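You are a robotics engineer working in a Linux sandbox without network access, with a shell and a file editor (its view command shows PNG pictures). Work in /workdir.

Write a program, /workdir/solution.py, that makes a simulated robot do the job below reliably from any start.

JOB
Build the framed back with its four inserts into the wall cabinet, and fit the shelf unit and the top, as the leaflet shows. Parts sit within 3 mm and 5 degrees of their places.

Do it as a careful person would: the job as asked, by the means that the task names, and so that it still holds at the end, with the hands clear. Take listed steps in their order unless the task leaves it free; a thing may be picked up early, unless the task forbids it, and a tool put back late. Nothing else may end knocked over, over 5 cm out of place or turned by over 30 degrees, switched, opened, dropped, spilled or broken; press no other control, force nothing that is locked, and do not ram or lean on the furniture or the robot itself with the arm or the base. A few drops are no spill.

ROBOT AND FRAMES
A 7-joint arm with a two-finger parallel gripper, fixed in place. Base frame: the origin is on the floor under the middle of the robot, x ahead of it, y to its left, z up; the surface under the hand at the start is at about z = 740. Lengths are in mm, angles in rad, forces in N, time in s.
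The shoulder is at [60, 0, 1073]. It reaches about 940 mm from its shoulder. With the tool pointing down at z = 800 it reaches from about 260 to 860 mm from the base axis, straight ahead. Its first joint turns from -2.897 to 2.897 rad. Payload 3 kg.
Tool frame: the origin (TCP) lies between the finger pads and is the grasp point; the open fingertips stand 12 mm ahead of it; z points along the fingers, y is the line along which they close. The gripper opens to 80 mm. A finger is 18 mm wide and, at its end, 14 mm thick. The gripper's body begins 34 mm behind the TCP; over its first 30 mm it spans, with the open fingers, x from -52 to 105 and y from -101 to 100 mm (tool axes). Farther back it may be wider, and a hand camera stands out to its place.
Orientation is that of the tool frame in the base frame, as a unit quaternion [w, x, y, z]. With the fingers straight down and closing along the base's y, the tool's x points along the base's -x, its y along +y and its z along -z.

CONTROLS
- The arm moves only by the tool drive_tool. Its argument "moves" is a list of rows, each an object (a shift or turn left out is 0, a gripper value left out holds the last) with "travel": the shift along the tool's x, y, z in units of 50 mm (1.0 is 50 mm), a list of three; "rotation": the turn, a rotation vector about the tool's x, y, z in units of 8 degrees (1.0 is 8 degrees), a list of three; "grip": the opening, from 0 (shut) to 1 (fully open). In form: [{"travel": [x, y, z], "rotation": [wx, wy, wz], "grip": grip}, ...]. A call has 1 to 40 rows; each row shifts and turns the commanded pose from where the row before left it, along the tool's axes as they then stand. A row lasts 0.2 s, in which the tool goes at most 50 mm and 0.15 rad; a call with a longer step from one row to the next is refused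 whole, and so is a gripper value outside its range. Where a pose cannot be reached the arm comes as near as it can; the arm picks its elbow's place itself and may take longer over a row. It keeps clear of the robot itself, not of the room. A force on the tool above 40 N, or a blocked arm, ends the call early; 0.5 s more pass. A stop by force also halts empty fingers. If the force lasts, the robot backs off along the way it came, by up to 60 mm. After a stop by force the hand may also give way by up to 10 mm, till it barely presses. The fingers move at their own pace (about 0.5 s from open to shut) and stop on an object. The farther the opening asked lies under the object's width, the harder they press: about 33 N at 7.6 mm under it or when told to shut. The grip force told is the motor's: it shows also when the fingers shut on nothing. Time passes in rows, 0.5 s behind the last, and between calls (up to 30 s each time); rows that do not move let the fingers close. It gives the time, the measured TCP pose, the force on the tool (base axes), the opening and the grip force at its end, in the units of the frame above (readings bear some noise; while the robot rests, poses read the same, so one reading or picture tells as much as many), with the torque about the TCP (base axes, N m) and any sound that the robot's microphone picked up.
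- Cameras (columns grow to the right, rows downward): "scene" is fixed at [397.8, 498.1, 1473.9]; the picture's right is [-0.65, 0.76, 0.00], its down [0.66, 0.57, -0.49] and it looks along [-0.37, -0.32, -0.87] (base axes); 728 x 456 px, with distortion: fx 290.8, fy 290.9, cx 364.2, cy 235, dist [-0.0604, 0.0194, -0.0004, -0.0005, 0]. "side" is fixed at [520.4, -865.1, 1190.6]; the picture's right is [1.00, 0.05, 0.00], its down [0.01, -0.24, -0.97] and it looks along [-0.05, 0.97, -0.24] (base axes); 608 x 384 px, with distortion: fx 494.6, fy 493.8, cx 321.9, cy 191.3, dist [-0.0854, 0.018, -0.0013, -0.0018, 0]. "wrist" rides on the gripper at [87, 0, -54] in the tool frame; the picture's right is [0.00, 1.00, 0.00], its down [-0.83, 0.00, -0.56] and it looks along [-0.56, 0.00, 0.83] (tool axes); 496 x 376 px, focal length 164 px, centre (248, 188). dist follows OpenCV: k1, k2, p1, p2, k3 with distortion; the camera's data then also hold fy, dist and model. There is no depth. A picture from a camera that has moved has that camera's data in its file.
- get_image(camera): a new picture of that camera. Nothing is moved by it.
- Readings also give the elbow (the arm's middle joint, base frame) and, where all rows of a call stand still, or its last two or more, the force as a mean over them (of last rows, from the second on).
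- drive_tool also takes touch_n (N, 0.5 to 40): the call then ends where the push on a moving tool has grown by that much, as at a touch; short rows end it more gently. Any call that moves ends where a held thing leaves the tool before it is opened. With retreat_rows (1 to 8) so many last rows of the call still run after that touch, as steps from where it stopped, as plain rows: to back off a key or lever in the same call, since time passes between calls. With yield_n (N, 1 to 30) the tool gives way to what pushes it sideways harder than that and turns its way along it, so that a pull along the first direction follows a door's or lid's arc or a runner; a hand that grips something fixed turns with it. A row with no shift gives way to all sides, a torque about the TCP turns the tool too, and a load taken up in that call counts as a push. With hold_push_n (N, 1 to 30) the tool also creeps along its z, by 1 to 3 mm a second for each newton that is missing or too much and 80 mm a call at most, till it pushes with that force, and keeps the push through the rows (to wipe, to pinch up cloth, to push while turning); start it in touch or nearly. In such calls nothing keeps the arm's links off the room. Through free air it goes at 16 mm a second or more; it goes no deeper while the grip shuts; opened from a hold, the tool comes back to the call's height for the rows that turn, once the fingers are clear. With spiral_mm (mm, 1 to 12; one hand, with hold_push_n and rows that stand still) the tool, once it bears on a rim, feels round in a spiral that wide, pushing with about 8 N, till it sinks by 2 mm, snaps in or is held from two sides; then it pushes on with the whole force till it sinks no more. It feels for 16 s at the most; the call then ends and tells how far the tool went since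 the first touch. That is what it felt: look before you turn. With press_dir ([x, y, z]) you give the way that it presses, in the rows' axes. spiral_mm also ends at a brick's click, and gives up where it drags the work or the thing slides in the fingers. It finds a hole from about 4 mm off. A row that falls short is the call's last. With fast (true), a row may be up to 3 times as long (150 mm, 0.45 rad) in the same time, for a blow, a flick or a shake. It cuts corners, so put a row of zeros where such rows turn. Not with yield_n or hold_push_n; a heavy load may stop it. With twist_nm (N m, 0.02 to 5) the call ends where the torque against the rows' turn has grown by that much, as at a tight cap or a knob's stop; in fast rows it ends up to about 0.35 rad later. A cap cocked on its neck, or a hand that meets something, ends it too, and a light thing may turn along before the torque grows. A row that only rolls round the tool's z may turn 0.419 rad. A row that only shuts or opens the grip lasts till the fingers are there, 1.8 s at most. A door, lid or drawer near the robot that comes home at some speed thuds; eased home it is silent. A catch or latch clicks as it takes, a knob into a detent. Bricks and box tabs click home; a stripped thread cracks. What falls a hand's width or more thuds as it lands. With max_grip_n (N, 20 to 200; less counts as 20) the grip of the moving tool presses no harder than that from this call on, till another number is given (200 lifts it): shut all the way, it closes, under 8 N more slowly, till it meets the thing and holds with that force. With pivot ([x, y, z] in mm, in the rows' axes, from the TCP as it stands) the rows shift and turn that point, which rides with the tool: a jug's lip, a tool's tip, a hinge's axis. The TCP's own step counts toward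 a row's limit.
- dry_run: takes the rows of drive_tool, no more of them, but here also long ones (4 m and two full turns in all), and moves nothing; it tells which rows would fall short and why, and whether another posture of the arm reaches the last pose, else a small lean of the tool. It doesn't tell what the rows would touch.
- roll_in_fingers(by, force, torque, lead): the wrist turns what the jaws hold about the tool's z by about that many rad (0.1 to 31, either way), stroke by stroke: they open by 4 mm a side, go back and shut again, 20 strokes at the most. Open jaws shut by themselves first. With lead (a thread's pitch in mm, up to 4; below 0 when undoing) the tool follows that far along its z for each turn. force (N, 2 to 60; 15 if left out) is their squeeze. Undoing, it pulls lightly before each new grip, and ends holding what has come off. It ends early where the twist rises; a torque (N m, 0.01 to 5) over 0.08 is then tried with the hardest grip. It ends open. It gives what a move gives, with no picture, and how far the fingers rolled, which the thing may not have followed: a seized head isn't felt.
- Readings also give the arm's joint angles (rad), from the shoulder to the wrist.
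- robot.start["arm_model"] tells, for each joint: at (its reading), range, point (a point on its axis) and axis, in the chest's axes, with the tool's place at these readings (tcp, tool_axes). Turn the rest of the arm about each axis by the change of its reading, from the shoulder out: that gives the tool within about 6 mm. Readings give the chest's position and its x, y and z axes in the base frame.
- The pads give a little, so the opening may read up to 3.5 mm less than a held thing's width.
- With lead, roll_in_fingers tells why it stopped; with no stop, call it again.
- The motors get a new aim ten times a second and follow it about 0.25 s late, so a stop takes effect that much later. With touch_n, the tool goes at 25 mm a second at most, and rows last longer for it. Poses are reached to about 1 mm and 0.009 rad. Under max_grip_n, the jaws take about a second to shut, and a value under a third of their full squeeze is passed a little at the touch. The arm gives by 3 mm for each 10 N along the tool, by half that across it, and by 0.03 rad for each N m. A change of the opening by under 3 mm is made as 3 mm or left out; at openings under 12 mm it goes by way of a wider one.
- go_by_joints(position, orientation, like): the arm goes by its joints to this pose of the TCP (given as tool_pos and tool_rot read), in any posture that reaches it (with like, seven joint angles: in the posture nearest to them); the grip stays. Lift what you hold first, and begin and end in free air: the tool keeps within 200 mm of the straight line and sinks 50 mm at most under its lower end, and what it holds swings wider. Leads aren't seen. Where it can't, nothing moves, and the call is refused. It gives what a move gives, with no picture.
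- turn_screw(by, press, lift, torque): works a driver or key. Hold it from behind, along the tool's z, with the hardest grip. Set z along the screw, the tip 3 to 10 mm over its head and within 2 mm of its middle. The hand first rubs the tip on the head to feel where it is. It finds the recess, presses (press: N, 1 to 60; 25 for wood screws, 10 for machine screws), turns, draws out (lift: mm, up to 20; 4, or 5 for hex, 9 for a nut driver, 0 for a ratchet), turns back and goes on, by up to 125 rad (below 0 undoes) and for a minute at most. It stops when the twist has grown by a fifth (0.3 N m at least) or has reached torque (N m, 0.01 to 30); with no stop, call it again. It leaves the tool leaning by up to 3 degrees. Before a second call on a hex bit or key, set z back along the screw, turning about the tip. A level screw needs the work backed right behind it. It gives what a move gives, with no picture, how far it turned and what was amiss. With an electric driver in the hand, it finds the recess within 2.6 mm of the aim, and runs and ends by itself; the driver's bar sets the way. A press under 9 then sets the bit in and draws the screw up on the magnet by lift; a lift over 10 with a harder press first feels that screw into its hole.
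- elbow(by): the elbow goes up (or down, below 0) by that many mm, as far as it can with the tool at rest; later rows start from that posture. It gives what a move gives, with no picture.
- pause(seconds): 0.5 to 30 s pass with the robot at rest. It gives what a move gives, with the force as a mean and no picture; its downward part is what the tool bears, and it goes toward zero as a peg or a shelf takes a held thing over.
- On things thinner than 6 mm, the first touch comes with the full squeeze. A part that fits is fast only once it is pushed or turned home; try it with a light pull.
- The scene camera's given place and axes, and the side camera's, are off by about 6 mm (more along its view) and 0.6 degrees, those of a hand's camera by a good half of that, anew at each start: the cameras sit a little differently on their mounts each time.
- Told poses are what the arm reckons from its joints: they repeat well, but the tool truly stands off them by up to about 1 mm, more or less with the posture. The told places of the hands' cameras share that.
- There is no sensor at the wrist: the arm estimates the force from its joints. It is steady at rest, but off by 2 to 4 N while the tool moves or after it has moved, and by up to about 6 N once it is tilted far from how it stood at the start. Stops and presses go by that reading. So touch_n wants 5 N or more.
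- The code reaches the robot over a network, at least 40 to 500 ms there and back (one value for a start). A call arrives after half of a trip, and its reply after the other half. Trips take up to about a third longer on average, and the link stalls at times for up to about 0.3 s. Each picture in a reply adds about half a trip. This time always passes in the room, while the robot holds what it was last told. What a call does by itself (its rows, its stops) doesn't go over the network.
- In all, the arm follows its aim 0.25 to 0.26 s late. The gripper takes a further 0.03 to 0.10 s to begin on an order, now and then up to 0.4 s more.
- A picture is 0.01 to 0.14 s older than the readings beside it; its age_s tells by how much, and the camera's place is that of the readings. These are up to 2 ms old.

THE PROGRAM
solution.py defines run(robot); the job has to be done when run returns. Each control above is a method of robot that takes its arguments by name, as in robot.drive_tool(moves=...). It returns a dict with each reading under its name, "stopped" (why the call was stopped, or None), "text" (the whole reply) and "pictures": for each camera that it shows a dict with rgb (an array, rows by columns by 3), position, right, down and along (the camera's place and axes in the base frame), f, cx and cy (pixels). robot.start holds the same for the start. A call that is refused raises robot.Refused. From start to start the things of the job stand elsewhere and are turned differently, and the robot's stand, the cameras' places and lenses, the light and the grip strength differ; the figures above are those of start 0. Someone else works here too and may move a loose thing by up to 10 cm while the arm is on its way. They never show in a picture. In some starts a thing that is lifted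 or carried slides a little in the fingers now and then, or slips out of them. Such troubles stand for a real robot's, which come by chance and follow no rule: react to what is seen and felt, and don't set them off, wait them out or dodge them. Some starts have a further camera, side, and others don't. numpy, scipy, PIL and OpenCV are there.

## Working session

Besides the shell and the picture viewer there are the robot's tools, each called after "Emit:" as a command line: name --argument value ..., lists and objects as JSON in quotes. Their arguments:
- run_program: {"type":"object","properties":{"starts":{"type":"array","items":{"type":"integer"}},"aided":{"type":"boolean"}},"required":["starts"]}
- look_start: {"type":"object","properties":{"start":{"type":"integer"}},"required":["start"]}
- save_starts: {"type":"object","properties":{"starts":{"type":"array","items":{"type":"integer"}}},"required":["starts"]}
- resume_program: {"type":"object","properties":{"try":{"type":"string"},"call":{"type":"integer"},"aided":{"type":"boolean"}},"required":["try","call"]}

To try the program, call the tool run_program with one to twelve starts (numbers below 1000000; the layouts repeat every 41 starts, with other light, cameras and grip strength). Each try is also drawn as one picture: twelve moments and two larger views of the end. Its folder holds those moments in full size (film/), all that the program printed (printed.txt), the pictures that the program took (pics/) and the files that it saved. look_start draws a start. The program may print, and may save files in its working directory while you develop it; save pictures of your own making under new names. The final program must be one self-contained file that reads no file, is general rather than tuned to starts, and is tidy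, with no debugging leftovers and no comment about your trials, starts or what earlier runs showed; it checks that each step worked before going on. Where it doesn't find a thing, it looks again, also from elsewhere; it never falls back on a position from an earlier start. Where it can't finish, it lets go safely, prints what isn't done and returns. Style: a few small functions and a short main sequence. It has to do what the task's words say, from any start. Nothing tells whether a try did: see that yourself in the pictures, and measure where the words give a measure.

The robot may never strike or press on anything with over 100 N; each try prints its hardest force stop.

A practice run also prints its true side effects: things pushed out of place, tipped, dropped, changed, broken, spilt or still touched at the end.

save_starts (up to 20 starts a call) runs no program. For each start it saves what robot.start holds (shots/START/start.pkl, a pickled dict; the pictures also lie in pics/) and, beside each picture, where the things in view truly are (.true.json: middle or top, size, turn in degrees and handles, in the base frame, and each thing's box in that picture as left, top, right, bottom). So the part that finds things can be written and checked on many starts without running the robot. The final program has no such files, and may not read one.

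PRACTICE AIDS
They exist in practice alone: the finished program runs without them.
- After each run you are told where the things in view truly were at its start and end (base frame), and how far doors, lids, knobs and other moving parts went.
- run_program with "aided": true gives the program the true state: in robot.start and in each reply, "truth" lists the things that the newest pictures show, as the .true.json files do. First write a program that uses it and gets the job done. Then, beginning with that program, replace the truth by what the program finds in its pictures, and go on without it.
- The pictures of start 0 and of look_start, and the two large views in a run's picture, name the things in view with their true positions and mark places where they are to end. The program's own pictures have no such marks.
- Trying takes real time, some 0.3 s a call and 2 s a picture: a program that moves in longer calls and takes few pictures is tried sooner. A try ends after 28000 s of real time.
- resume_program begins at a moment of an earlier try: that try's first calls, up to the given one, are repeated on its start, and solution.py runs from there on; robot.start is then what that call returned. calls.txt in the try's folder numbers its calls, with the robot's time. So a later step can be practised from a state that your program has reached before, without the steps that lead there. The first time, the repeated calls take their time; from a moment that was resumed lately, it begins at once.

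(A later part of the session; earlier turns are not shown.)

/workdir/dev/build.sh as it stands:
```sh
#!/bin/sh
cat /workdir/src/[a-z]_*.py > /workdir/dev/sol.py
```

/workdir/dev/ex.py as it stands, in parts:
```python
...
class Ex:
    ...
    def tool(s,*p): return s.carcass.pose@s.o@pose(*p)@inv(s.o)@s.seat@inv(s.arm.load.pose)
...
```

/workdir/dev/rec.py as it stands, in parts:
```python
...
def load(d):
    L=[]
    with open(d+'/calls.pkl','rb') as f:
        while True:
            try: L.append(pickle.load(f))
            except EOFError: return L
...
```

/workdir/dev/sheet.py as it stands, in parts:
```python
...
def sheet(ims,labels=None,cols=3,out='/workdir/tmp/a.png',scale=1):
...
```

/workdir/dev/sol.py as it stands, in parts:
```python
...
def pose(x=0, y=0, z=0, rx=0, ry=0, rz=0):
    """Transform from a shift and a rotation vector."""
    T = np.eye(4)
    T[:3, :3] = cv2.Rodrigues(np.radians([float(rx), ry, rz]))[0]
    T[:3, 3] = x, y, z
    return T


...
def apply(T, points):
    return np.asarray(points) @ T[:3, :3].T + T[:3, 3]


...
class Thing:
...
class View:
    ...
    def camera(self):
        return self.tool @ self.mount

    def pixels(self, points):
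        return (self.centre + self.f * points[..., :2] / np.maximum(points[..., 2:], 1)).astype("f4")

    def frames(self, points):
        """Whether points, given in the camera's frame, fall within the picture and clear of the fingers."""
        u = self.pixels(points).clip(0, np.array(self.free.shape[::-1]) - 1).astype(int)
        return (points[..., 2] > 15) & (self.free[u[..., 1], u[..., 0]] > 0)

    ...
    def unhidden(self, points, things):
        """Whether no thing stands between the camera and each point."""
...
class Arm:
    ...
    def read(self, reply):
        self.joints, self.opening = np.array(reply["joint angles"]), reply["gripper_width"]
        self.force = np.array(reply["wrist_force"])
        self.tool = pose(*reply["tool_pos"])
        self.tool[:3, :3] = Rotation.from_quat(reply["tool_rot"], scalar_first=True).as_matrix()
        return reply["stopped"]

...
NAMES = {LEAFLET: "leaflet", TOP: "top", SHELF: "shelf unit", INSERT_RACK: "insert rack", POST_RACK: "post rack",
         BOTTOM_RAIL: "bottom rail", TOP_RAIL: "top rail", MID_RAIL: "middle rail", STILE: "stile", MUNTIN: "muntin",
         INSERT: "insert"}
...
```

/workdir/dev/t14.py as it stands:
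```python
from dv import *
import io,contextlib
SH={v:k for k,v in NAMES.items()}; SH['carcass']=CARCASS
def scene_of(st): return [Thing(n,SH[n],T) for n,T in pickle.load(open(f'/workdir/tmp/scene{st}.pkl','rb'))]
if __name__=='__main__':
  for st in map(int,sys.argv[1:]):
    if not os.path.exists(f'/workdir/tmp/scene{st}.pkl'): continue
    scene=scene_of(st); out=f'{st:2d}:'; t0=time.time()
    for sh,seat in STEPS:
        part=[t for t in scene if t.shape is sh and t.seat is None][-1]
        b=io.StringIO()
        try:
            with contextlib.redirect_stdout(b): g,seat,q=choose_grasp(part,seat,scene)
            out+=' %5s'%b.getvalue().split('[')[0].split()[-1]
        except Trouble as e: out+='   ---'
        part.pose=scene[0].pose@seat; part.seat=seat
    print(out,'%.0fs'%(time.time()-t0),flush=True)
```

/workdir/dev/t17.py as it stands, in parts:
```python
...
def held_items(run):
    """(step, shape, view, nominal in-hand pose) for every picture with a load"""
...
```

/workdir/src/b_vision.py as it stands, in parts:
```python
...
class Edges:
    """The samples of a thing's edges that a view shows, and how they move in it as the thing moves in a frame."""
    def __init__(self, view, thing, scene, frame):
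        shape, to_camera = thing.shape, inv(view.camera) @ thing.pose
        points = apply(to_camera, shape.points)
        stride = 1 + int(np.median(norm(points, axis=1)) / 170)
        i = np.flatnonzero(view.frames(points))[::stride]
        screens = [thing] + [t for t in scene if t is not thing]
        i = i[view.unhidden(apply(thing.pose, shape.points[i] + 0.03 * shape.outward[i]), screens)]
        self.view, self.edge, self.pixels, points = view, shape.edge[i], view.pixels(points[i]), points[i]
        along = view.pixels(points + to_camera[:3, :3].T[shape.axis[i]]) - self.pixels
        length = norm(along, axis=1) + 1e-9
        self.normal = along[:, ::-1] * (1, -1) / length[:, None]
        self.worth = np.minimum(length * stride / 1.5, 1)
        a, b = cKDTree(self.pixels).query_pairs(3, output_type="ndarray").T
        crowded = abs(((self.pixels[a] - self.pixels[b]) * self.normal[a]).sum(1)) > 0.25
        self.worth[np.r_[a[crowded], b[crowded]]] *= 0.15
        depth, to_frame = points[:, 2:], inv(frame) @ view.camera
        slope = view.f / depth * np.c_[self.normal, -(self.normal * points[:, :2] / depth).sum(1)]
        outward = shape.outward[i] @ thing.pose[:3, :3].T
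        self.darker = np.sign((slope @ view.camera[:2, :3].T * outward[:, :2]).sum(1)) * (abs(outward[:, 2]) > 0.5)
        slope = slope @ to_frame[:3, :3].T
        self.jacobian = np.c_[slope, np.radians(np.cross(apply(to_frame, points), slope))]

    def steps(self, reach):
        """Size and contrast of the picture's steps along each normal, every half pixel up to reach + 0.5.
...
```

```bash
cd /workdir/dev && cat > t18.py <<'EOF'
from t17 import *
ims=[];lab=[]
for run,ns in (('021_start2',(168,171,178,181,200,210,238,265)),('021_start3',(167,170,178,204,207,216,219,228))):
    for step,sh,v,H,n in held_items(run):
        if n in ns: ims.append(cv2.resize(v.image.clip(0,255).astype('u1')[80:370,208:288],None,fx=3,fy=3,interpolation=cv2.INTER_CUBIC)); lab.append(f'{run[-1]}/{n}')
sheet(ims,lab,8)
EOF
python t18.py; grep -A70 'STEP 4' ../runs/021_start2/log.txt | grep -v 'fit carc\| bot ' | cut -c1-150 | head -42
```

```text
STEP 4 insert
   grasp insert 0.6 [ -15.    0.  -60.   -0.   -0. -180.] [-65.5 -46.   31.    0.    0.    0. ] [ 0.24  0.35 -0.    2.   -0.    0.79  1.03]
   travel 29 32 2
  #153 go_by t=193.1 p=[584.4, 127.3, 1200.4] F=[0.0, -0.2, 0.1] T=[-0.07, 0.06, -0.05] w=19.0 
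  #154 go_by t=194.7 p=[649.1, 143.2, 923.5] F=[0.0, -0.4, 1.1] T=[-0.02, 0.0, 0.12] w=19.0 
  #155 drive t=195.7 p=[649.1, 143.2, 923.3] F=[-0.7, -0.4, 0.4] T=[-0.01, -0.02, 0.1] w=11.0 
  #157 picture
   far fit 0.90 [ 0.08  0.11  0.07 -0.04 -0.   -0.25]
  #158 drive t=198.2 p=[649.5, 143.6, 838.7] F=[-0.4, -0.7, 1.8] T=[0.01, 0.04, 0.08] w=11.0 
  #160 picture
   near fit 0.91 [ 0.37 -0.03  0.28 -0.    0.01  0.1 ]
  #161 drive t=201.4 p=[648.8, 143.6, 804.0] F=[0.9, -0.7, -0.9] T=[-0.02, 0.19, 0.1] w=11.0 
  #162 drive t=202.4 p=[648.8, 143.6, 804.1] F=[0.9, -0.8, -0.8] T=[-0.01, 0.22, 0.1] w=4.2 
   gripped 4.2 [-0.15  0.34 -0.42 -0.06 -0.02 -0.17]
  #163 drive t=203.6 p=[648.2, 143.4, 828.1] F=[0.3, -0.5, -0.9] T=[0.07, 0.1, -0.01] w=4.2 
  #164 drive t=204.8 p=[647.8, 143.3, 922.8] F=[0.6, 0.2, -1.2] T=[-0.17, 0.04, 0.0] w=4.2 
   travel 24 27 2
  #165 go_by t=206.7 p=[584.9, 126.6, 1199.9] F=[0.1, -1.3, -1.1] T=[-0.01, 0.09, -0.03] w=4.2 
  #166 go_by t=210.9 p=[469.2, 401.5, 1025.1] F=[0.0, -0.9, 0.8] T=[0.1, 0.07, 0.04] w=4.2 
  #168 picture
   fit insert 0.74 [ 0.11 -0.    0.1  -0.1  -0.02  0.16] 0.79 [ 2.23 -0.12 -0.3  -0.11  1.94  0.03]
  #169 drive t=213.5 p=[468.1, 403.1, 992.4] F=[0.2, -0.3, -0.1] T=[0.07, 0.01, 0.22] w=4.2 
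  #171 picture
   fit insert 0.69 [-0.    0.07 -0.02  0.1   0.    0.02] 0.70 [ 0.62  0.03 -0.5   0.06  0.21  0.02]
  #172 drive t=215.8 p=[468.8, 402.6, 988.9] F=[1.1, -2.4, 2.3] T=[0.19, 0.22, 0.19] w=4.2 
   at [  0.   0. 156.   0.] [  1.3    0.82 157.56   0.21   0.25   0.21] 
  #173 drive t=216.6 p=[468.8, 402.2, 988.5] F=[2.9, -4.3, 7.8] T=[0.09, 0.26, 0.2] w=4.2 
   at [  0.   0. 153.   0.] [  1.34   0.86 157.22   0.48   0.49   0.1 ] 
  #174 drive t=217.9 p=[467.4, 402.9, 975.9] F=[2.0, -1.8, 0.5] T=[-0.03, 0.06, 0.02] w=4.2 stopped in row 3: the force on the tool changed by as much
   at [  0.   0. 136.   0.] [  0.65  -0.28 144.45  -0.07  -0.25   0.11] STOP
  #175 drive t=221.3 p=[467.0, 403.8, 975.4] F=[2.5, -3.3, 4.8] T=[0.1, 0.14, 0.12] w=4.2 
  #176 drive t=222.3 p=[468.2, 403.2, 973.3] F=[3.2, -6.2, 10.0] T=[0.18, 0.36, 0.13] w=4.2 
   at [  0.   0. 136.   0.] [ -0.04   0.7  142.07   0.13   0.72   0.21] 
  #178 picture
   fit insert 0.81 [-0.01  0.41  0.01 -0.1  -0.01 -0.28] 0.77 [ 0.12  0.07  2.27 -0.1  -0.27  0.08]
   end [  4.67   1.44 141.48   0.11   0.76   1.7 ]
   RETRY
  #179 drive t=225.4 p=[462.0, 406.9, 992.3] F=[0.4, -0.5, -1.1] T=[-0.1, 0.14, -0.15] w=4.2 
  #181 picture
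   fit insert 0.75 [-0.01 -0.07  0.02  0.22 -0.01 -0.08] 0.76 [ 0.34 -0.14  1.49  0.2  -1.78 -0.01]
  #182 drive t=227.7 p=[459.5, 409.0, 987.8] F=[1.0, -1.4, 0.5] T=[0.15, -0.01, 0.04] w=4.2 
   at [  0.   -0.7 156.    0. ] [ -0.57  -0.49 156.03   0.03  -0.24   0.17] 
```

View /workdir/tmp/a.png

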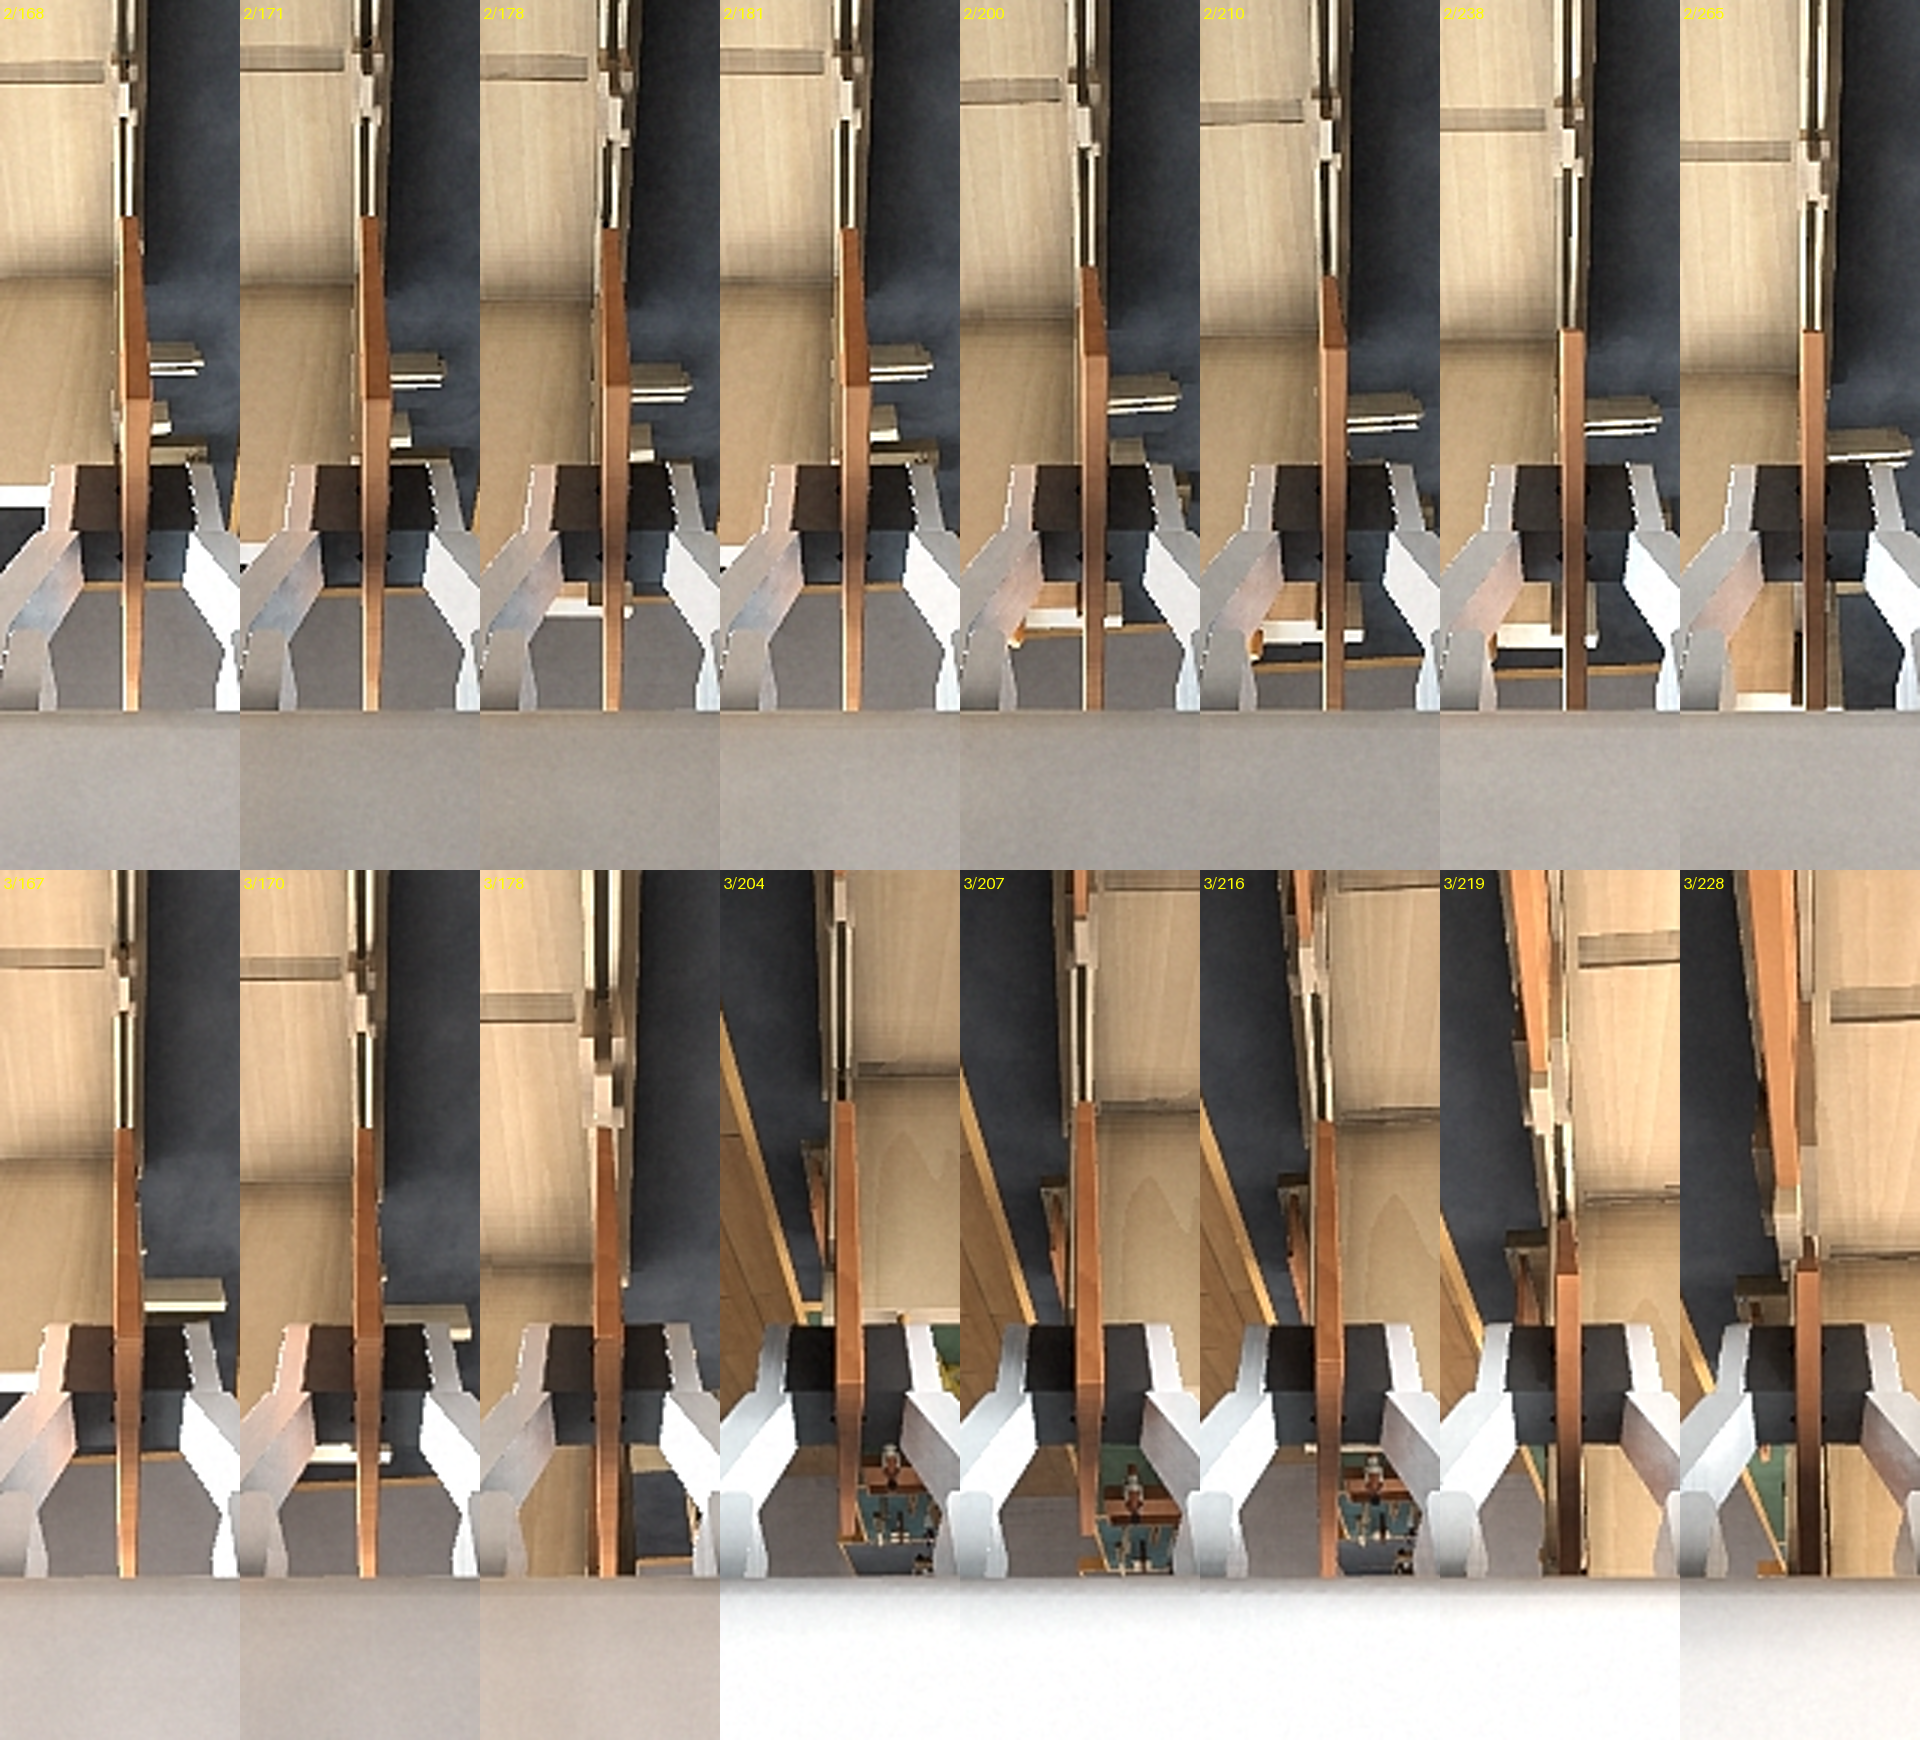

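```bash
cd /workdir && python - <<'EOF'
import json,glob,numpy as np
for s in (1,10,14,19,28,32,35,37,39):
    T={}
    for f in glob.glob(f'shots/{s}/pics/*.true.json'):
        d=json.load(open(f)); d=d if isinstance(d,list) else d.get('things',d)
        for t in d: T[t['name']]=t
    if s==1: 
        for n,t in T.items(): print({k:v for k,v in t.items() if k!='box'})
    print(s,[(n,[round(x) for x in t.get('middle',t.get('top'))],t.get('turn')) for n,t in T.items() if 'tray' in n or 'split' in n or 'rack' in n or 'bench' in n])
EOF
```

```text
{'name': 'wall cabinet carcass', 'centre': [329.0, 315.0, 847.0], 'size': [320.0, 120.0, 213.0], 'yaw': -38.0, 'tilt': 0, 'foot_top_z': [740.0, 953.0]}
{'name': 'long rail', 'centre': [172.0, 603.0, 755.0], 'size': [292.0, 12.0, 30.0], 'yaw': 48.0, 'tilt': 180, 'foot_top_z': [740.0, 770.0]}
{'name': 'tenoned rail', 'centre': [219.0, 574.0, 754.0], 'size': [247.0, 12.0, 28.0], 'yaw': 45.0, 'tilt': 0, 'foot_top_z': [740.0, 768.0]}
{'name': 'long stile', 'centre': [157.0, 655.0, 828.0], 'size': [28.0, 12.0, 166.0], 'yaw': -45.0, 'tilt': 0, 'foot_top_z': [745.0, 911.0]}
{'name': 'short muntin', 'centre': [81.0, 578.0, 785.0], 'size': [26.0, 12.0, 80.0], 'yaw': -45.0, 'tilt': 0, 'foot_top_z': [745.0, 825.0]}
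{'name': 'cherry insert', 'centre': [482.0, 98.0, 777.0], 'size': [115.0, 4.0, 69.0], 'yaw': -45.0, 'tilt': 0, 'foot_top_z': [743.0, 812.0]}
{'name': 'shelf unit', 'centre': [733.0, 236.0, 788.0], 'size': [144.0, 80.0, 96.0], 'yaw': 13.0, 'tilt': 0, 'foot_top_z': [740.0, 836.0]}
{'name': 'cabinet top board', 'centre': [554.0, 486.0, 759.0], 'size': [320.0, 120.0, 38.0], 'yaw': 83.0, 'tilt': 0, 'foot_top_z': [740.0, 778.0]}
1 []
10 []
14 []
19 []
28 []
32 []
35 []
37 []
39 []
```

```bash
cd /workdir/dev && cat t7.py | head -20; cat > t19.py <<'EOF'
from t14 import *
from t7 import load
def ortho(views,scene,F,half=(330,330),cell=1.5,h=BENCH+5):
    x,y=np.meshgrid(np.arange(-half[0],half[0],cell),np.arange(half[1],-half[1],-cell))
    grid=apply(F,np.dstack([x,y,0*x])); grid[...,2]=h; tot=0;W=1e-9
    for v in views:
        p=apply(inv(v.camera),grid); w=v.frames(p)*(abs(v.camera[2,3]-h)/norm(p,axis=2))**14
        tot=tot+w[...,None]*cv2.remap(v.image,v.pixels(p),None,cv2.INTER_LINEAR); W=W+w
    return (tot/W[...,None]).clip(0,255).astype('u1')
if __name__=='__main__':
    ims=[];S=list(map(int,sys.argv[1:]))
    for st in S:
        views,_=load(st); sc=scene_of(st); R=[t for t in sc if t.shape is INSERT_RACK][0].pose
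        if (inv(R)@sc[0].pose)[1,3]<0: R=R@pose(rz=180)
        ims.append(ortho(views,sc,R))
    sheet(ims,S,4)
EOF
python t19.py 0 2 4 13 21 29 35 37
```

```text
from dv import *
def load(st):
    d=[x for x in sorted(glob.glob(f'/workdir/runs/01[0-9]_start{st}')) if os.path.exists(x+'/calib.pkl')]
    if not d: return None
    m,T=pickle.load(open(d[-1]+'/calib.pkl','rb')); return views_of(d[-1].split('/')[-1],m),T
if __name__=='__main__':
    # measure the racks and the leaflet in start 1, close views of run 007
    import m1
    he,bodies,vd=pickle.load(open('m1.pkl','rb'))
    ims=[]
    views,T=load(1)
    pr=Thing('p',POST_RACK,pose(100.2,597.2,740,rz=-45)); ir=Thing('i',INSERT_RACK,pose(535.05,149.9,740,rz=-45))
    vs=[View(V(7,i),V(7,i)['tool_pos'],80,he) for i in (24,27,31,32,5,30)]
    sheet([draw(v,[pr,ir],z=2) for v in vs],cols=2,scale=.9)
```

View /workdir/tmp/a.png

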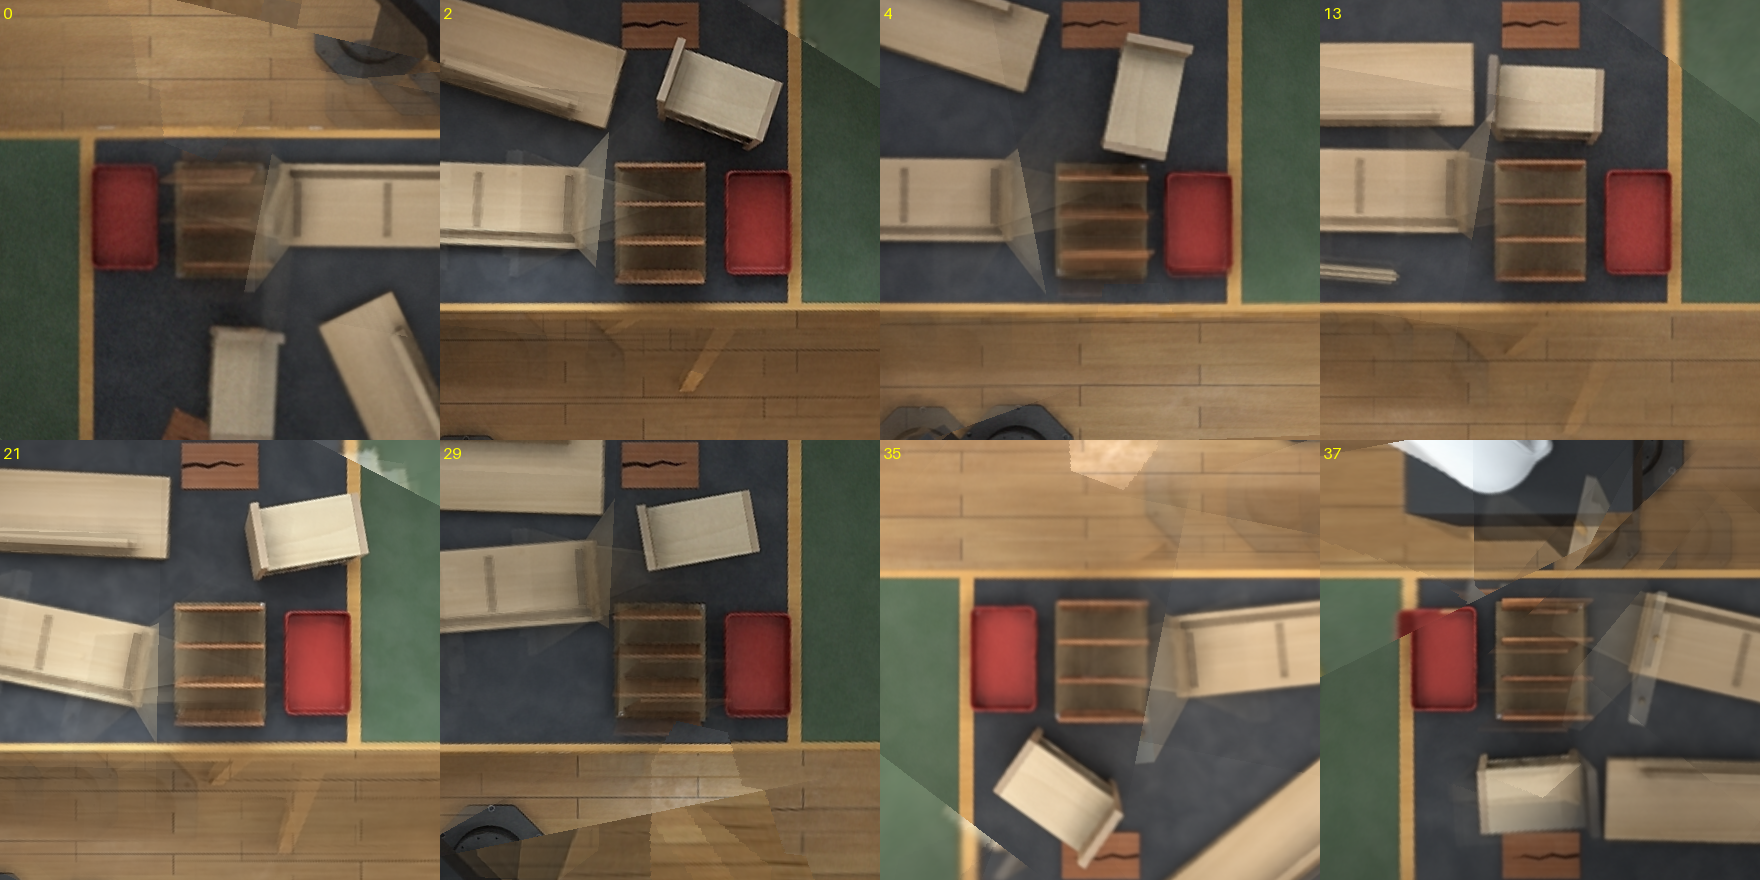

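```bash
cd /workdir && python - <<'EOF'
import re
p='src/b_vision.py'; s=open(p).read()
s=s.replace("""        self.view, self.edge, self.pixels, points = view, shape.edge[i], view.pixels(points[i]), points[i]
""","""        self.view, self.edge, self.pixels, points = view, shape.edge[i], view.pixels(points[i]), points[i]
        self.points = apply(inv(frame) @ view.camera, points)
""")
s=s.replace("np.cross(apply(to_frame, points), slope)","np.cross(self.points, slope)")
open(p,'w').write(s)
EOF
dev/build.sh; cd dev; cat > t20.py <<'EOF'
from t17 import *
SL=np.array(list(itertools.product(np.arange(-22,4.1,.5),np.arange(-8,8.1,.25))))
TS=np.array([pose(z=z,ry=a) for z,a in SL]).astype('f4')
def merits(sh,H,v,reach=60):
    P=v.tool@H; F=P.copy(); F[:3,3]=v.tool[:3,3]
    e=Edges(v,Thing('t',sh,P),[],F); tb=e.steps(reach)[1]; tb=e.worth[:,None]*tb/(tb+.15); tb[:,(0,-1)]=0
    M=(inv(v.camera)@F).astype('f4')@TS
    u=v.pixels(e.points.astype('f4')@M[:,:3,:3].transpose(0,2,1)+M[:,None,:3,3])
    c=(2*((u-e.pixels)*e.normal).sum(2)+2*reach+1.5).astype(int).clip(0,tb.shape[1]-1)
    return tb[np.arange(len(tb)),c].sum(1)
if __name__=='__main__':
  for run in sys.argv[1:]:
    last=None; seen={}
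    for step,sh,v,H,n in held_items(run):
        seen[step]=seen.get(step,0)+1
        if seen[step]>4: continue
        t0=time.time(); m=merits(sh,H,v); near=(abs(SL[:,0])<=1)&(abs(SL[:,1])<=.5)
        out='one: %s +%.1f of %.0f'%(SL[m.argmax()],m.max()-m[near].max(),m.max())
        if last and last[0]==step:
            b=np.minimum(m-m.mean(),last[1]-last[1].mean()); s=(m+last[1])/2
            out+='  two: %s +%.1f'%(SL[s.argmax()],s.max()-s[near].max())
        last=step,m
        print(run[:3],run[-1],step,NAMES[sh][:3],n,out)
EOF
python t20.py 021_start5 021_start2 021_start3 020_start3 | cut -c1-130
```

```text
021 5 0 bot 44 one: [-1.5   0.25] +0.7 of 167
021 5 0 bot 47 one: [ 2. -1.] +0.0 of 166  two: [-1.5   0.25] +0.1
021 5 0 bot 53 one: [-3.5   1.25] +1.9 of 160  two: [-3.5   2.25] +0.6
021 5 0 bot 57 one: [-3.5   1.25] +2.7 of 159  two: [-3.5   1.25] +2.3
021 5 1 sti 77 one: [3.   2.75] +2.3 of 102
021 5 1 sti 80 one: [0.  3.5] +2.8 of 101  two: [0. 3.] +2.2
021 5 1 sti 87 one: [0.   4.75] +2.5 of 99  two: [0.   4.75] +2.6
021 5 2 sti 107 one: [0.   3.75] +1.3 of 96
021 5 2 sti 110 one: [0.   2.75] +1.5 of 98  two: [0.   2.75] +1.4
021 5 2 sti 117 one: [ 1. -1.] +0.2 of 104  two: [2.   2.75] +0.1
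021 5 3 mun 138 one: [-17.5   -2.75] +3.1 of 35
021 5 3 mun 141 one: [4.  2.5] +0.5 of 36  two: [4.  2.5] +0.8
021 5 3 mun 154 one: [-21.  -5.] +3.8 of 35  two: [-1.   -1.75] +0.0
021 5 3 mun 157 one: [-20.5  -4. ] +3.3 of 36  two: [-20.5  -4.5] +3.5
021 2 0 bot 44 one: [ 2.   -0.75] +0.7 of 143
021 2 0 bot 47 one: [-1.    0.25] +0.0 of 147  two: [-1.  1.] +0.5
021 2 0 bot 53 one: [-1.    0.25] +0.0 of 145  two: [-1.    0.25] +0.0
021 2 0 bot 57 one: [-1.    0.25] +0.0 of 147  two: [-1.    0.25] +0.0
021 2 1 sti 78 one: [ 0.   -4.25] +0.4 of 108
021 2 1 sti 81 one: [-1.5 -4. ] +0.0 of 107  two: [ 0. -4.] +0.1
021 2 1 sti 88 one: [-0.5  -0.25] +0.0 of 112  two: [-0.5  -0.25] +0.0
021 2 2 sti 108 one: [1.5  2.75] +3.7 of 109
021 2 2 sti 111 one: [3.5  3.75] +3.6 of 106  two: [1.5  2.75] +3.4
021 2 2 sti 118 one: [2.   3.75] +3.9 of 109  two: [2.   3.75] +3.7
021 2 3 mun 139 one: [4. 4.] +1.0 of 49
021 2 3 mun 142 one: [ 2.5  -6.25] +0.9 of 47  two: [2.   1.75] +0.2
021 2 3 mun 147 one: [ 3.5  -6.25] +2.0 of 45  two: [ 3.5  -6.25] +1.4
021 2 4 ins 168 one: [-5.   -6.25] +0.7 of 33
021 2 4 ins 171 one: [-5.   -5.75] +0.5 of 31  two: [-5.5 -6.5] +0.5
021 2 4 ins 178 one: [-5.5 -6.5] +0.5 of 26  two: [-5.5 -6.5] +0.5
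021 2 4 ins 181 one: [-6.   -6.75] +1.0 of 33  two: [-6. -7.] +0.7
021 3 0 bot 43 one: [ 2.   -0.25] +4.5 of 161
021 3 0 bot 46 one: [ 4.   -0.75] +6.1 of 176  two: [ 2.   -0.25] +3.9
021 3 0 bot 52 one: [-10.    5.5] +7.1 of 167  two: [-10.    5.5] +5.0
021 3 0 bot 56 one: [-10.    5.5] +3.4 of 163  two: [-10.    5.5] +5.3
021 3 1 sti 77 one: [0. 0.] +0.0 of 99
021 3 1 sti 80 one: [0. 0.] +0.0 of 90  two: [0. 0.] +0.0
021 3 1 sti 87 one: [ 0.   -0.75] +0.0 of 85  two: [0. 0.] +0.0
021 3 2 sti 107 one: [-1.   7.5] +4.8 of 99
021 3 2 sti 110 one: [-1.  5.] +1.9 of 94  two: [-1.    6.25] +3.0
021 3 2 sti 117 one: [-1.  5.] +3.6 of 98  two: [-1.  5.] +2.8
021 3 3 mun 138 one: [4.  3.5] +1.4 of 44
021 3 3 mun 141 one: [-5.5 -1.5] +0.9 of 40  two: [-5.   -2.25] +0.8
021 3 3 mun 146 one: [3.5 2. ] +1.1 of 43  two: [3.5 2. ] +0.9
021 3 4 ins 167 one: [-11.    -6.75] +0.8 of 26
021 3 4 ins 170 one: [-6.5  -4.25] +0.4 of 26  two: [-8.5 -5.5] +0.5
021 3 4 ins 175 one: [-14.    -7.75] +0.2 of 25  two: [-6.5  -4.25] +0.2
021 3 4 ins 178 one: [-14.5  -8. ] +1.5 of 25  two: [-14.    -7.75] +0.9
021 3 5 ins 204 one: [ 4. -8.] +2.3 of 23
021 3 5 ins 207 one: [ 4. -8.] +1.2 of 25  two: [ 4. -8.] +1.8
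021 3 5 ins 216 one: [ 4. -8.] +1.3 of 28  two: [ 4. -8.] +1.3
021 3 5 ins 219 one: [-0.5  7. ] +1.1 of 27  two: [-7.   -6.75] +0.2
020 3 0 bot 43 one: [ 2.   -0.25] +5.2 of 162
020 3 0 bot 46 one: [ 2.   -0.25] +2.7 of 177  two: [ 2.   -0.25] +4.0
020 3 0 bot 52 one: [ 2.   -0.25] +1.9 of 164  two: [ 2.   -0.25] +2.3
020 3 0 bot 56 one: [ 2.   -0.25] +3.4 of 169  two: [ 2.   -0.25] +2.7
020 3 1 sti 77 one: [ 0. -2.] +0.3 of 108
020 3 1 sti 80 one: [ 0.   -0.25] +0.0 of 99  two: [ 0.  -0.5] +0.0
020 3 1 sti 87 one: [ 0.  -0.5] +0.0 of 98  two: [ 0.  -0.5] +0.0
020 3 2 sti 107 one: [-1.  8.] +5.2 of 94
020 3 2 sti 110 one: [-1.    5.25] +6.4 of 93  two: [-1.    5.25] +5.7
020 3 2 sti 117 one: [-1.   2.5] +1.2 of 103  two: [-0.5 -5.5] +3.2
020 3 3 mun 138 one: [3.5  6.25] +1.8 of 42
020 3 3 mun 141 one: [ 3.5 -2. ] +0.3 of 40  two: [3.   1.75] +0.3
020 3 3 mun 146 one: [0.5 0.5] +0.0 of 40  two: [2.5  2.25] +0.0
020 3 4 ins 167 one: [-4. -5.] +0.5 of 24
020 3 4 ins 170 one: [-0.5  -6.75] +0.2 of 25  two: [-4. -5.] +0.1
020 3 4 ins 175 one: [-2. -8.] +1.6 of 25  two: [-3.5  -6.25] +0.8
020 3 4 ins 178 one: [4.   2.75] +1.7 of 28  two: [4.   2.75] +1.3
020 3 5 ins 204 one: [1. 8.] +1.8 of 20
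020 3 5 ins 207 one: [0.5 8. ] +2.1 of 21  two: [0.5 8. ] +1.9
020 3 5 ins 212 one: [ 1.5 -8. ] +1.7 of 21  two: [0.5 8. ] +1.8
020 3 5 ins 215 one: [-7.5  -4.25] +0.0 of 22  two: [ 1.5 -8. ] +0.8
020 3 6 mid 241 one: [-4.5  -0.75] +17.2 of 85
020 3 6 mid 244 one: [-4.5  -0.75] +19.1 of 85  two: [-4.5  -0.75] +18.2
020 3 6 mid 249 one: [-4.5  -0.75] +19.8 of 86  two: [-4.5  -0.75] +19.6
```

```bash
cd /workdir/dev && cat > t18.py <<'EOF'
from t17 import *
ims=[];lab=[]
for run,ns in (('021_start5',(77,80,107,138,141)),('021_start3',(107,110,138,141)),('021_start2',(78,81,139))):
    for step,sh,v,H,n in held_items(run):
        if n in ns: 
            z=4; im=cv2.resize(v.image.clip(0,255).astype('u1')[120:310,228:268],None,fx=z,fy=z,interpolation=cv2.INTER_CUBIC)
            t=Thing('t',sh,v.tool@H); e=Edges(v,t,[],np.eye(4))
            for u in e.pixels[abs(e.normal[:,1])>.9]: cv2.line(im,(0,int((u[1]-119.5)*z)),(12,int((u[1]-119.5)*z)),(0,255,0),1)
            ims.append(im); lab.append(f'{run[-1]}/{n}')
sheet(ims,lab,12)
EOF
python t18.py
```

```text
(no output)
```

View /workdir/tmp/a.png

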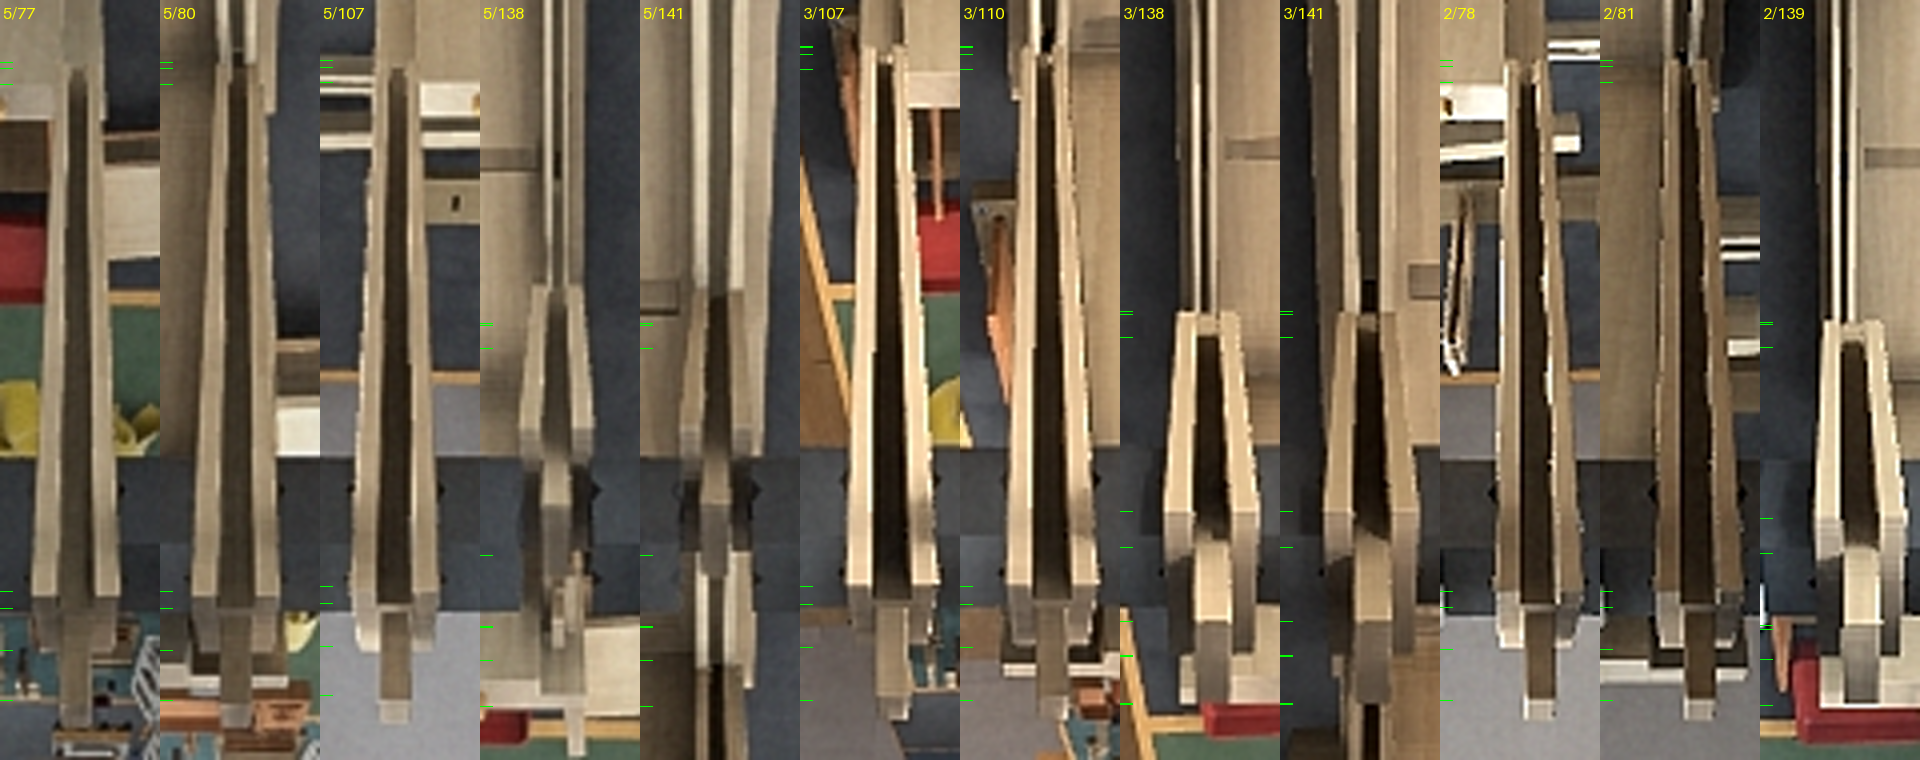

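```bash
cd /workdir/dev; cat > t20.py <<'EOF'
from t17 import *
SL=np.array(list(itertools.product(np.arange(-24,4.1,.25),np.arange(-10,10.1,.25))))
TS=np.array([pose(z=z,ry=a) for z,a in SL])
def cross(sh,H,views):
    v=views[-1]; F=H.copy(); F[:3,3]=0
    i=(sh.axis==1)&(abs(sh.points[:,1])<5.2); t=Thing('t',sh,v.tool@H)
    i[i]=v.unhidden(apply(t.pose,sh.points[i]+.03*sh.outward[i]),[t])
    M=inv(v.mount)@F@TS@inv(F)@H
    u=v.pixels(sh.points[i]@M[:,:3,:3].transpose(0,2,1)+M[:,None,:3,3])
    ev=[]
    for w in views:
        im=cv2.blur(w.image,(3,1)); g=cv2.Sobel(im,-1,0,1,ksize=1); s=norm(cv2.remap(g,u,None,cv2.INTER_CUBIC),axis=2)/(norm(cv2.remap(im,u,None,cv2.INTER_LINEAR),axis=2)+50)
        ev.append(np.where(u[...,1]<FREE_ROWS+8,s/(s+.1),.25))
    return np.min(ev,0).mean(1)
if __name__=='__main__':
  for run in sys.argv[1:]:
    last=None; seen={}
    for step,sh,v,H,n in held_items(run):
        seen[step]=seen.get(step,0)+1
        if seen[step]>4 or sh in RAILS: continue
        H=H.copy(); H[1,3]=0
        m=cross(sh,H,[v]); near=(abs(SL[:,0])<=.75)&(abs(SL[:,1])<=.5)
        out='one: %s %.2f near %.2f'%(SL[m.argmax()],m.max(),m[near].max())
        if last and last[0]==step:
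            s=cross(sh,H,[last[1],v]); far=(abs(SL-SL[s.argmax()])>(2,1.5)).any(1)
            out+='  two: %s %.2f near %.2f other %.2f'%(SL[s.argmax()],s.max(),s[near].max(),s[far].max())
        last=step,v
        print(run[:3],run[-1],step,NAMES[sh][:3],n,out)
EOF
python t20.py 021_start5 021_start2 021_start3 020_start3 | cut -c1-130
```

```text
021 5 1 sti 77 one: [0.5 0. ] 0.57 near 0.57
021 5 1 sti 80 one: [0.25 0.  ] 0.65 near 0.65  two: [0.5  0.25] 0.52 near 0.52 other 0.44
021 5 1 sti 87 one: [0.75 1.  ] 0.61 near 0.58  two: [0.75 1.  ] 0.56 near 0.53 other 0.48
021 5 2 sti 107 one: [0.5 0.5] 0.51 near 0.51
021 5 2 sti 110 one: [0.5  0.25] 0.66 near 0.66  two: [0.5  0.25] 0.49 near 0.49 other 0.46
021 5 2 sti 117 one: [0.75 0.25] 0.65 near 0.65  two: [0.5 0. ] 0.58 near 0.58 other 0.45
021 5 3 mun 138 one: [-20.75  -0.25] 0.61 near 0.35
021 5 3 mun 141 one: [-20.75   0.5 ] 0.60 near 0.31  two: [-20.75   0.25] 0.53 near 0.22 other 0.41
021 5 3 mun 154 one: [-19.75  -0.75] 0.57 near 0.35  two: [-20.5   -0.25] 0.45 near 0.25 other 0.41
021 5 3 mun 157 one: [-20.    -1.25] 0.59 near 0.38  two: [-20.   -1.5] 0.52 near 0.28 other 0.48
021 2 1 sti 78 one: [-0.25 -0.5 ] 0.70 near 0.70
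021 2 1 sti 81 one: [-0.25  0.  ] 0.74 near 0.74  two: [-0.25 -0.25] 0.66 near 0.66 other 0.54
021 2 1 sti 88 one: [-0.25 -0.25] 0.66 near 0.66  two: [-0.25 -0.25] 0.62 near 0.62 other 0.54
021 2 2 sti 108 one: [0.5 0. ] 0.77 near 0.77
021 2 2 sti 111 one: [ 0.5  -0.25] 0.71 near 0.71  two: [ 0.5  -0.25] 0.69 near 0.69 other 0.51
021 2 2 sti 118 one: [0.5  0.25] 0.61 near 0.61  two: [0.5 0. ] 0.55 near 0.55 other 0.46
021 2 3 mun 139 one: [-0.5   0.75] 0.78 near 0.77
021 2 3 mun 142 one: [-0.25 -0.25] 0.60 near 0.60  two: [-0.25 -0.25] 0.59 near 0.59 other 0.51
021 2 3 mun 147 one: [-0.25  0.5 ] 0.59 near 0.59  two: [-0.25  0.  ] 0.52 near 0.52 other 0.46
021 2 4 ins 168 one: [0.  0.5] 0.62 near 0.62
021 2 4 ins 171 one: [0.  0.5] 0.63 near 0.63  two: [-0.25  0.25] 0.61 near 0.61 other 0.48
021 2 4 ins 178 one: [0.5  4.25] 0.65 near 0.35  two: [-22.    9.5] 0.38 near 0.35 other 0.37
021 2 4 ins 181 one: [0.5 4. ] 0.61 near 0.21  two: [0.5 4. ] 0.60 near 0.21 other 0.45
021 3 1 sti 77 one: [-0.25 -1.25] 0.63 near 0.60
021 3 1 sti 80 one: [-0.25  1.75] 0.63 near 0.62  two: [-0.25 -1.  ] 0.57 near 0.54 other 0.50
021 3 1 sti 87 one: [0.25 0.75] 0.60 near 0.60  two: [ 0.   -0.25] 0.50 near 0.50 other 0.46
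021 3 2 sti 107 one: [-0.25  0.25] 0.67 near 0.67
021 3 2 sti 110 one: [-0.5  0. ] 0.72 near 0.72  two: [-0.5   0.25] 0.61 near 0.61 other 0.50
021 3 2 sti 117 one: [-0.25  0.25] 0.61 near 0.61  two: [-0.25  0.25] 0.57 near 0.57 other 0.48
021 3 3 mun 138 one: [0.  0.5] 0.77 near 0.77
021 3 3 mun 141 one: [0.  0.5] 0.65 near 0.65  two: [0.  0.5] 0.63 near 0.63 other 0.47
021 3 3 mun 146 one: [0.   0.25] 0.64 near 0.64  two: [0.   0.25] 0.58 near 0.58 other 0.49
021 3 4 ins 167 one: [ 0.25 -0.5 ] 0.51 near 0.51
021 3 4 ins 170 one: [ 0.   -0.25] 0.52 near 0.52  two: [ 0.25 -0.5 ] 0.50 near 0.50 other 0.43
021 3 4 ins 175 one: [ 0.   -0.25] 0.56 near 0.56  two: [ 0.   -0.25] 0.51 near 0.51 other 0.43
021 3 4 ins 178 one: [0.25 0.  ] 0.58 near 0.58  two: [0. 0.] 0.51 near 0.51 other 0.47
021 3 5 ins 204 one: [1.25 0.5 ] 0.78 near 0.68
021 3 5 ins 207 one: [1.25 0.5 ] 0.64 near 0.60  two: [1.25 0.5 ] 0.64 near 0.60 other 0.57
021 3 5 ins 216 one: [1.5  8.25] 0.55 near 0.33  two: [3.75 7.25] 0.35 near 0.25 other 0.34
021 3 5 ins 219 one: [-20.25  -4.25] 0.58 near 0.21  two: [2.   8.75] 0.37 near 0.15 other 0.35
020 3 1 sti 77 one: [ 0.25 -0.25] 0.65 near 0.65
020 3 1 sti 80 one: [ 0.  -0.5] 0.71 near 0.71  two: [ 0.  -0.5] 0.61 near 0.61 other 0.50
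020 3 1 sti 87 one: [0.25 0.5 ] 0.60 near 0.60  two: [ 0.   -0.75] 0.52 near 0.52 other 0.49
020 3 2 sti 107 one: [-0.5  0. ] 0.71 near 0.71
020 3 2 sti 110 one: [-0.5   0.25] 0.68 near 0.68  two: [-0.5  0. ] 0.61 near 0.61 other 0.48
020 3 2 sti 117 one: [0.25 0.5 ] 0.59 near 0.59  two: [-0.25  0.5 ] 0.53 near 0.53 other 0.48
020 3 3 mun 138 one: [0. 1.] 0.76 near 0.74
020 3 3 mun 141 one: [0.25 0.75] 0.65 near 0.65  two: [0.25 0.75] 0.61 near 0.61 other 0.51
020 3 3 mun 146 one: [0.5 0.5] 0.57 near 0.57  two: [0.5  0.25] 0.50 near 0.50 other 0.42
020 3 4 ins 167 one: [-0.25 -0.25] 0.58 near 0.58
020 3 4 ins 170 one: [ 0.   -0.25] 0.59 near 0.59  two: [-0.25 -0.25] 0.57 near 0.57 other 0.46
020 3 4 ins 175 one: [ 0.  -0.5] 0.56 near 0.56  two: [ 0.   -0.25] 0.54 near 0.54 other 0.46
020 3 4 ins 178 one: [-1.25  1.25] 0.64 near 0.58  two: [ 0.   -0.25] 0.54 near 0.54 other 0.43
020 3 5 ins 204 one: [-0.25  0.25] 0.57 near 0.57
020 3 5 ins 207 one: [0. 0.] 0.55 near 0.55  two: [0. 0.] 0.55 near 0.55 other 0.41
020 3 5 ins 212 one: [0. 0.] 0.58 near 0.58  two: [0. 0.] 0.55 near 0.55 other 0.40
020 3 5 ins 215 one: [-0.5   0.75] 0.61 near 0.59  two: [ 0.25 -0.5 ] 0.56 near 0.56 other 0.41
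```

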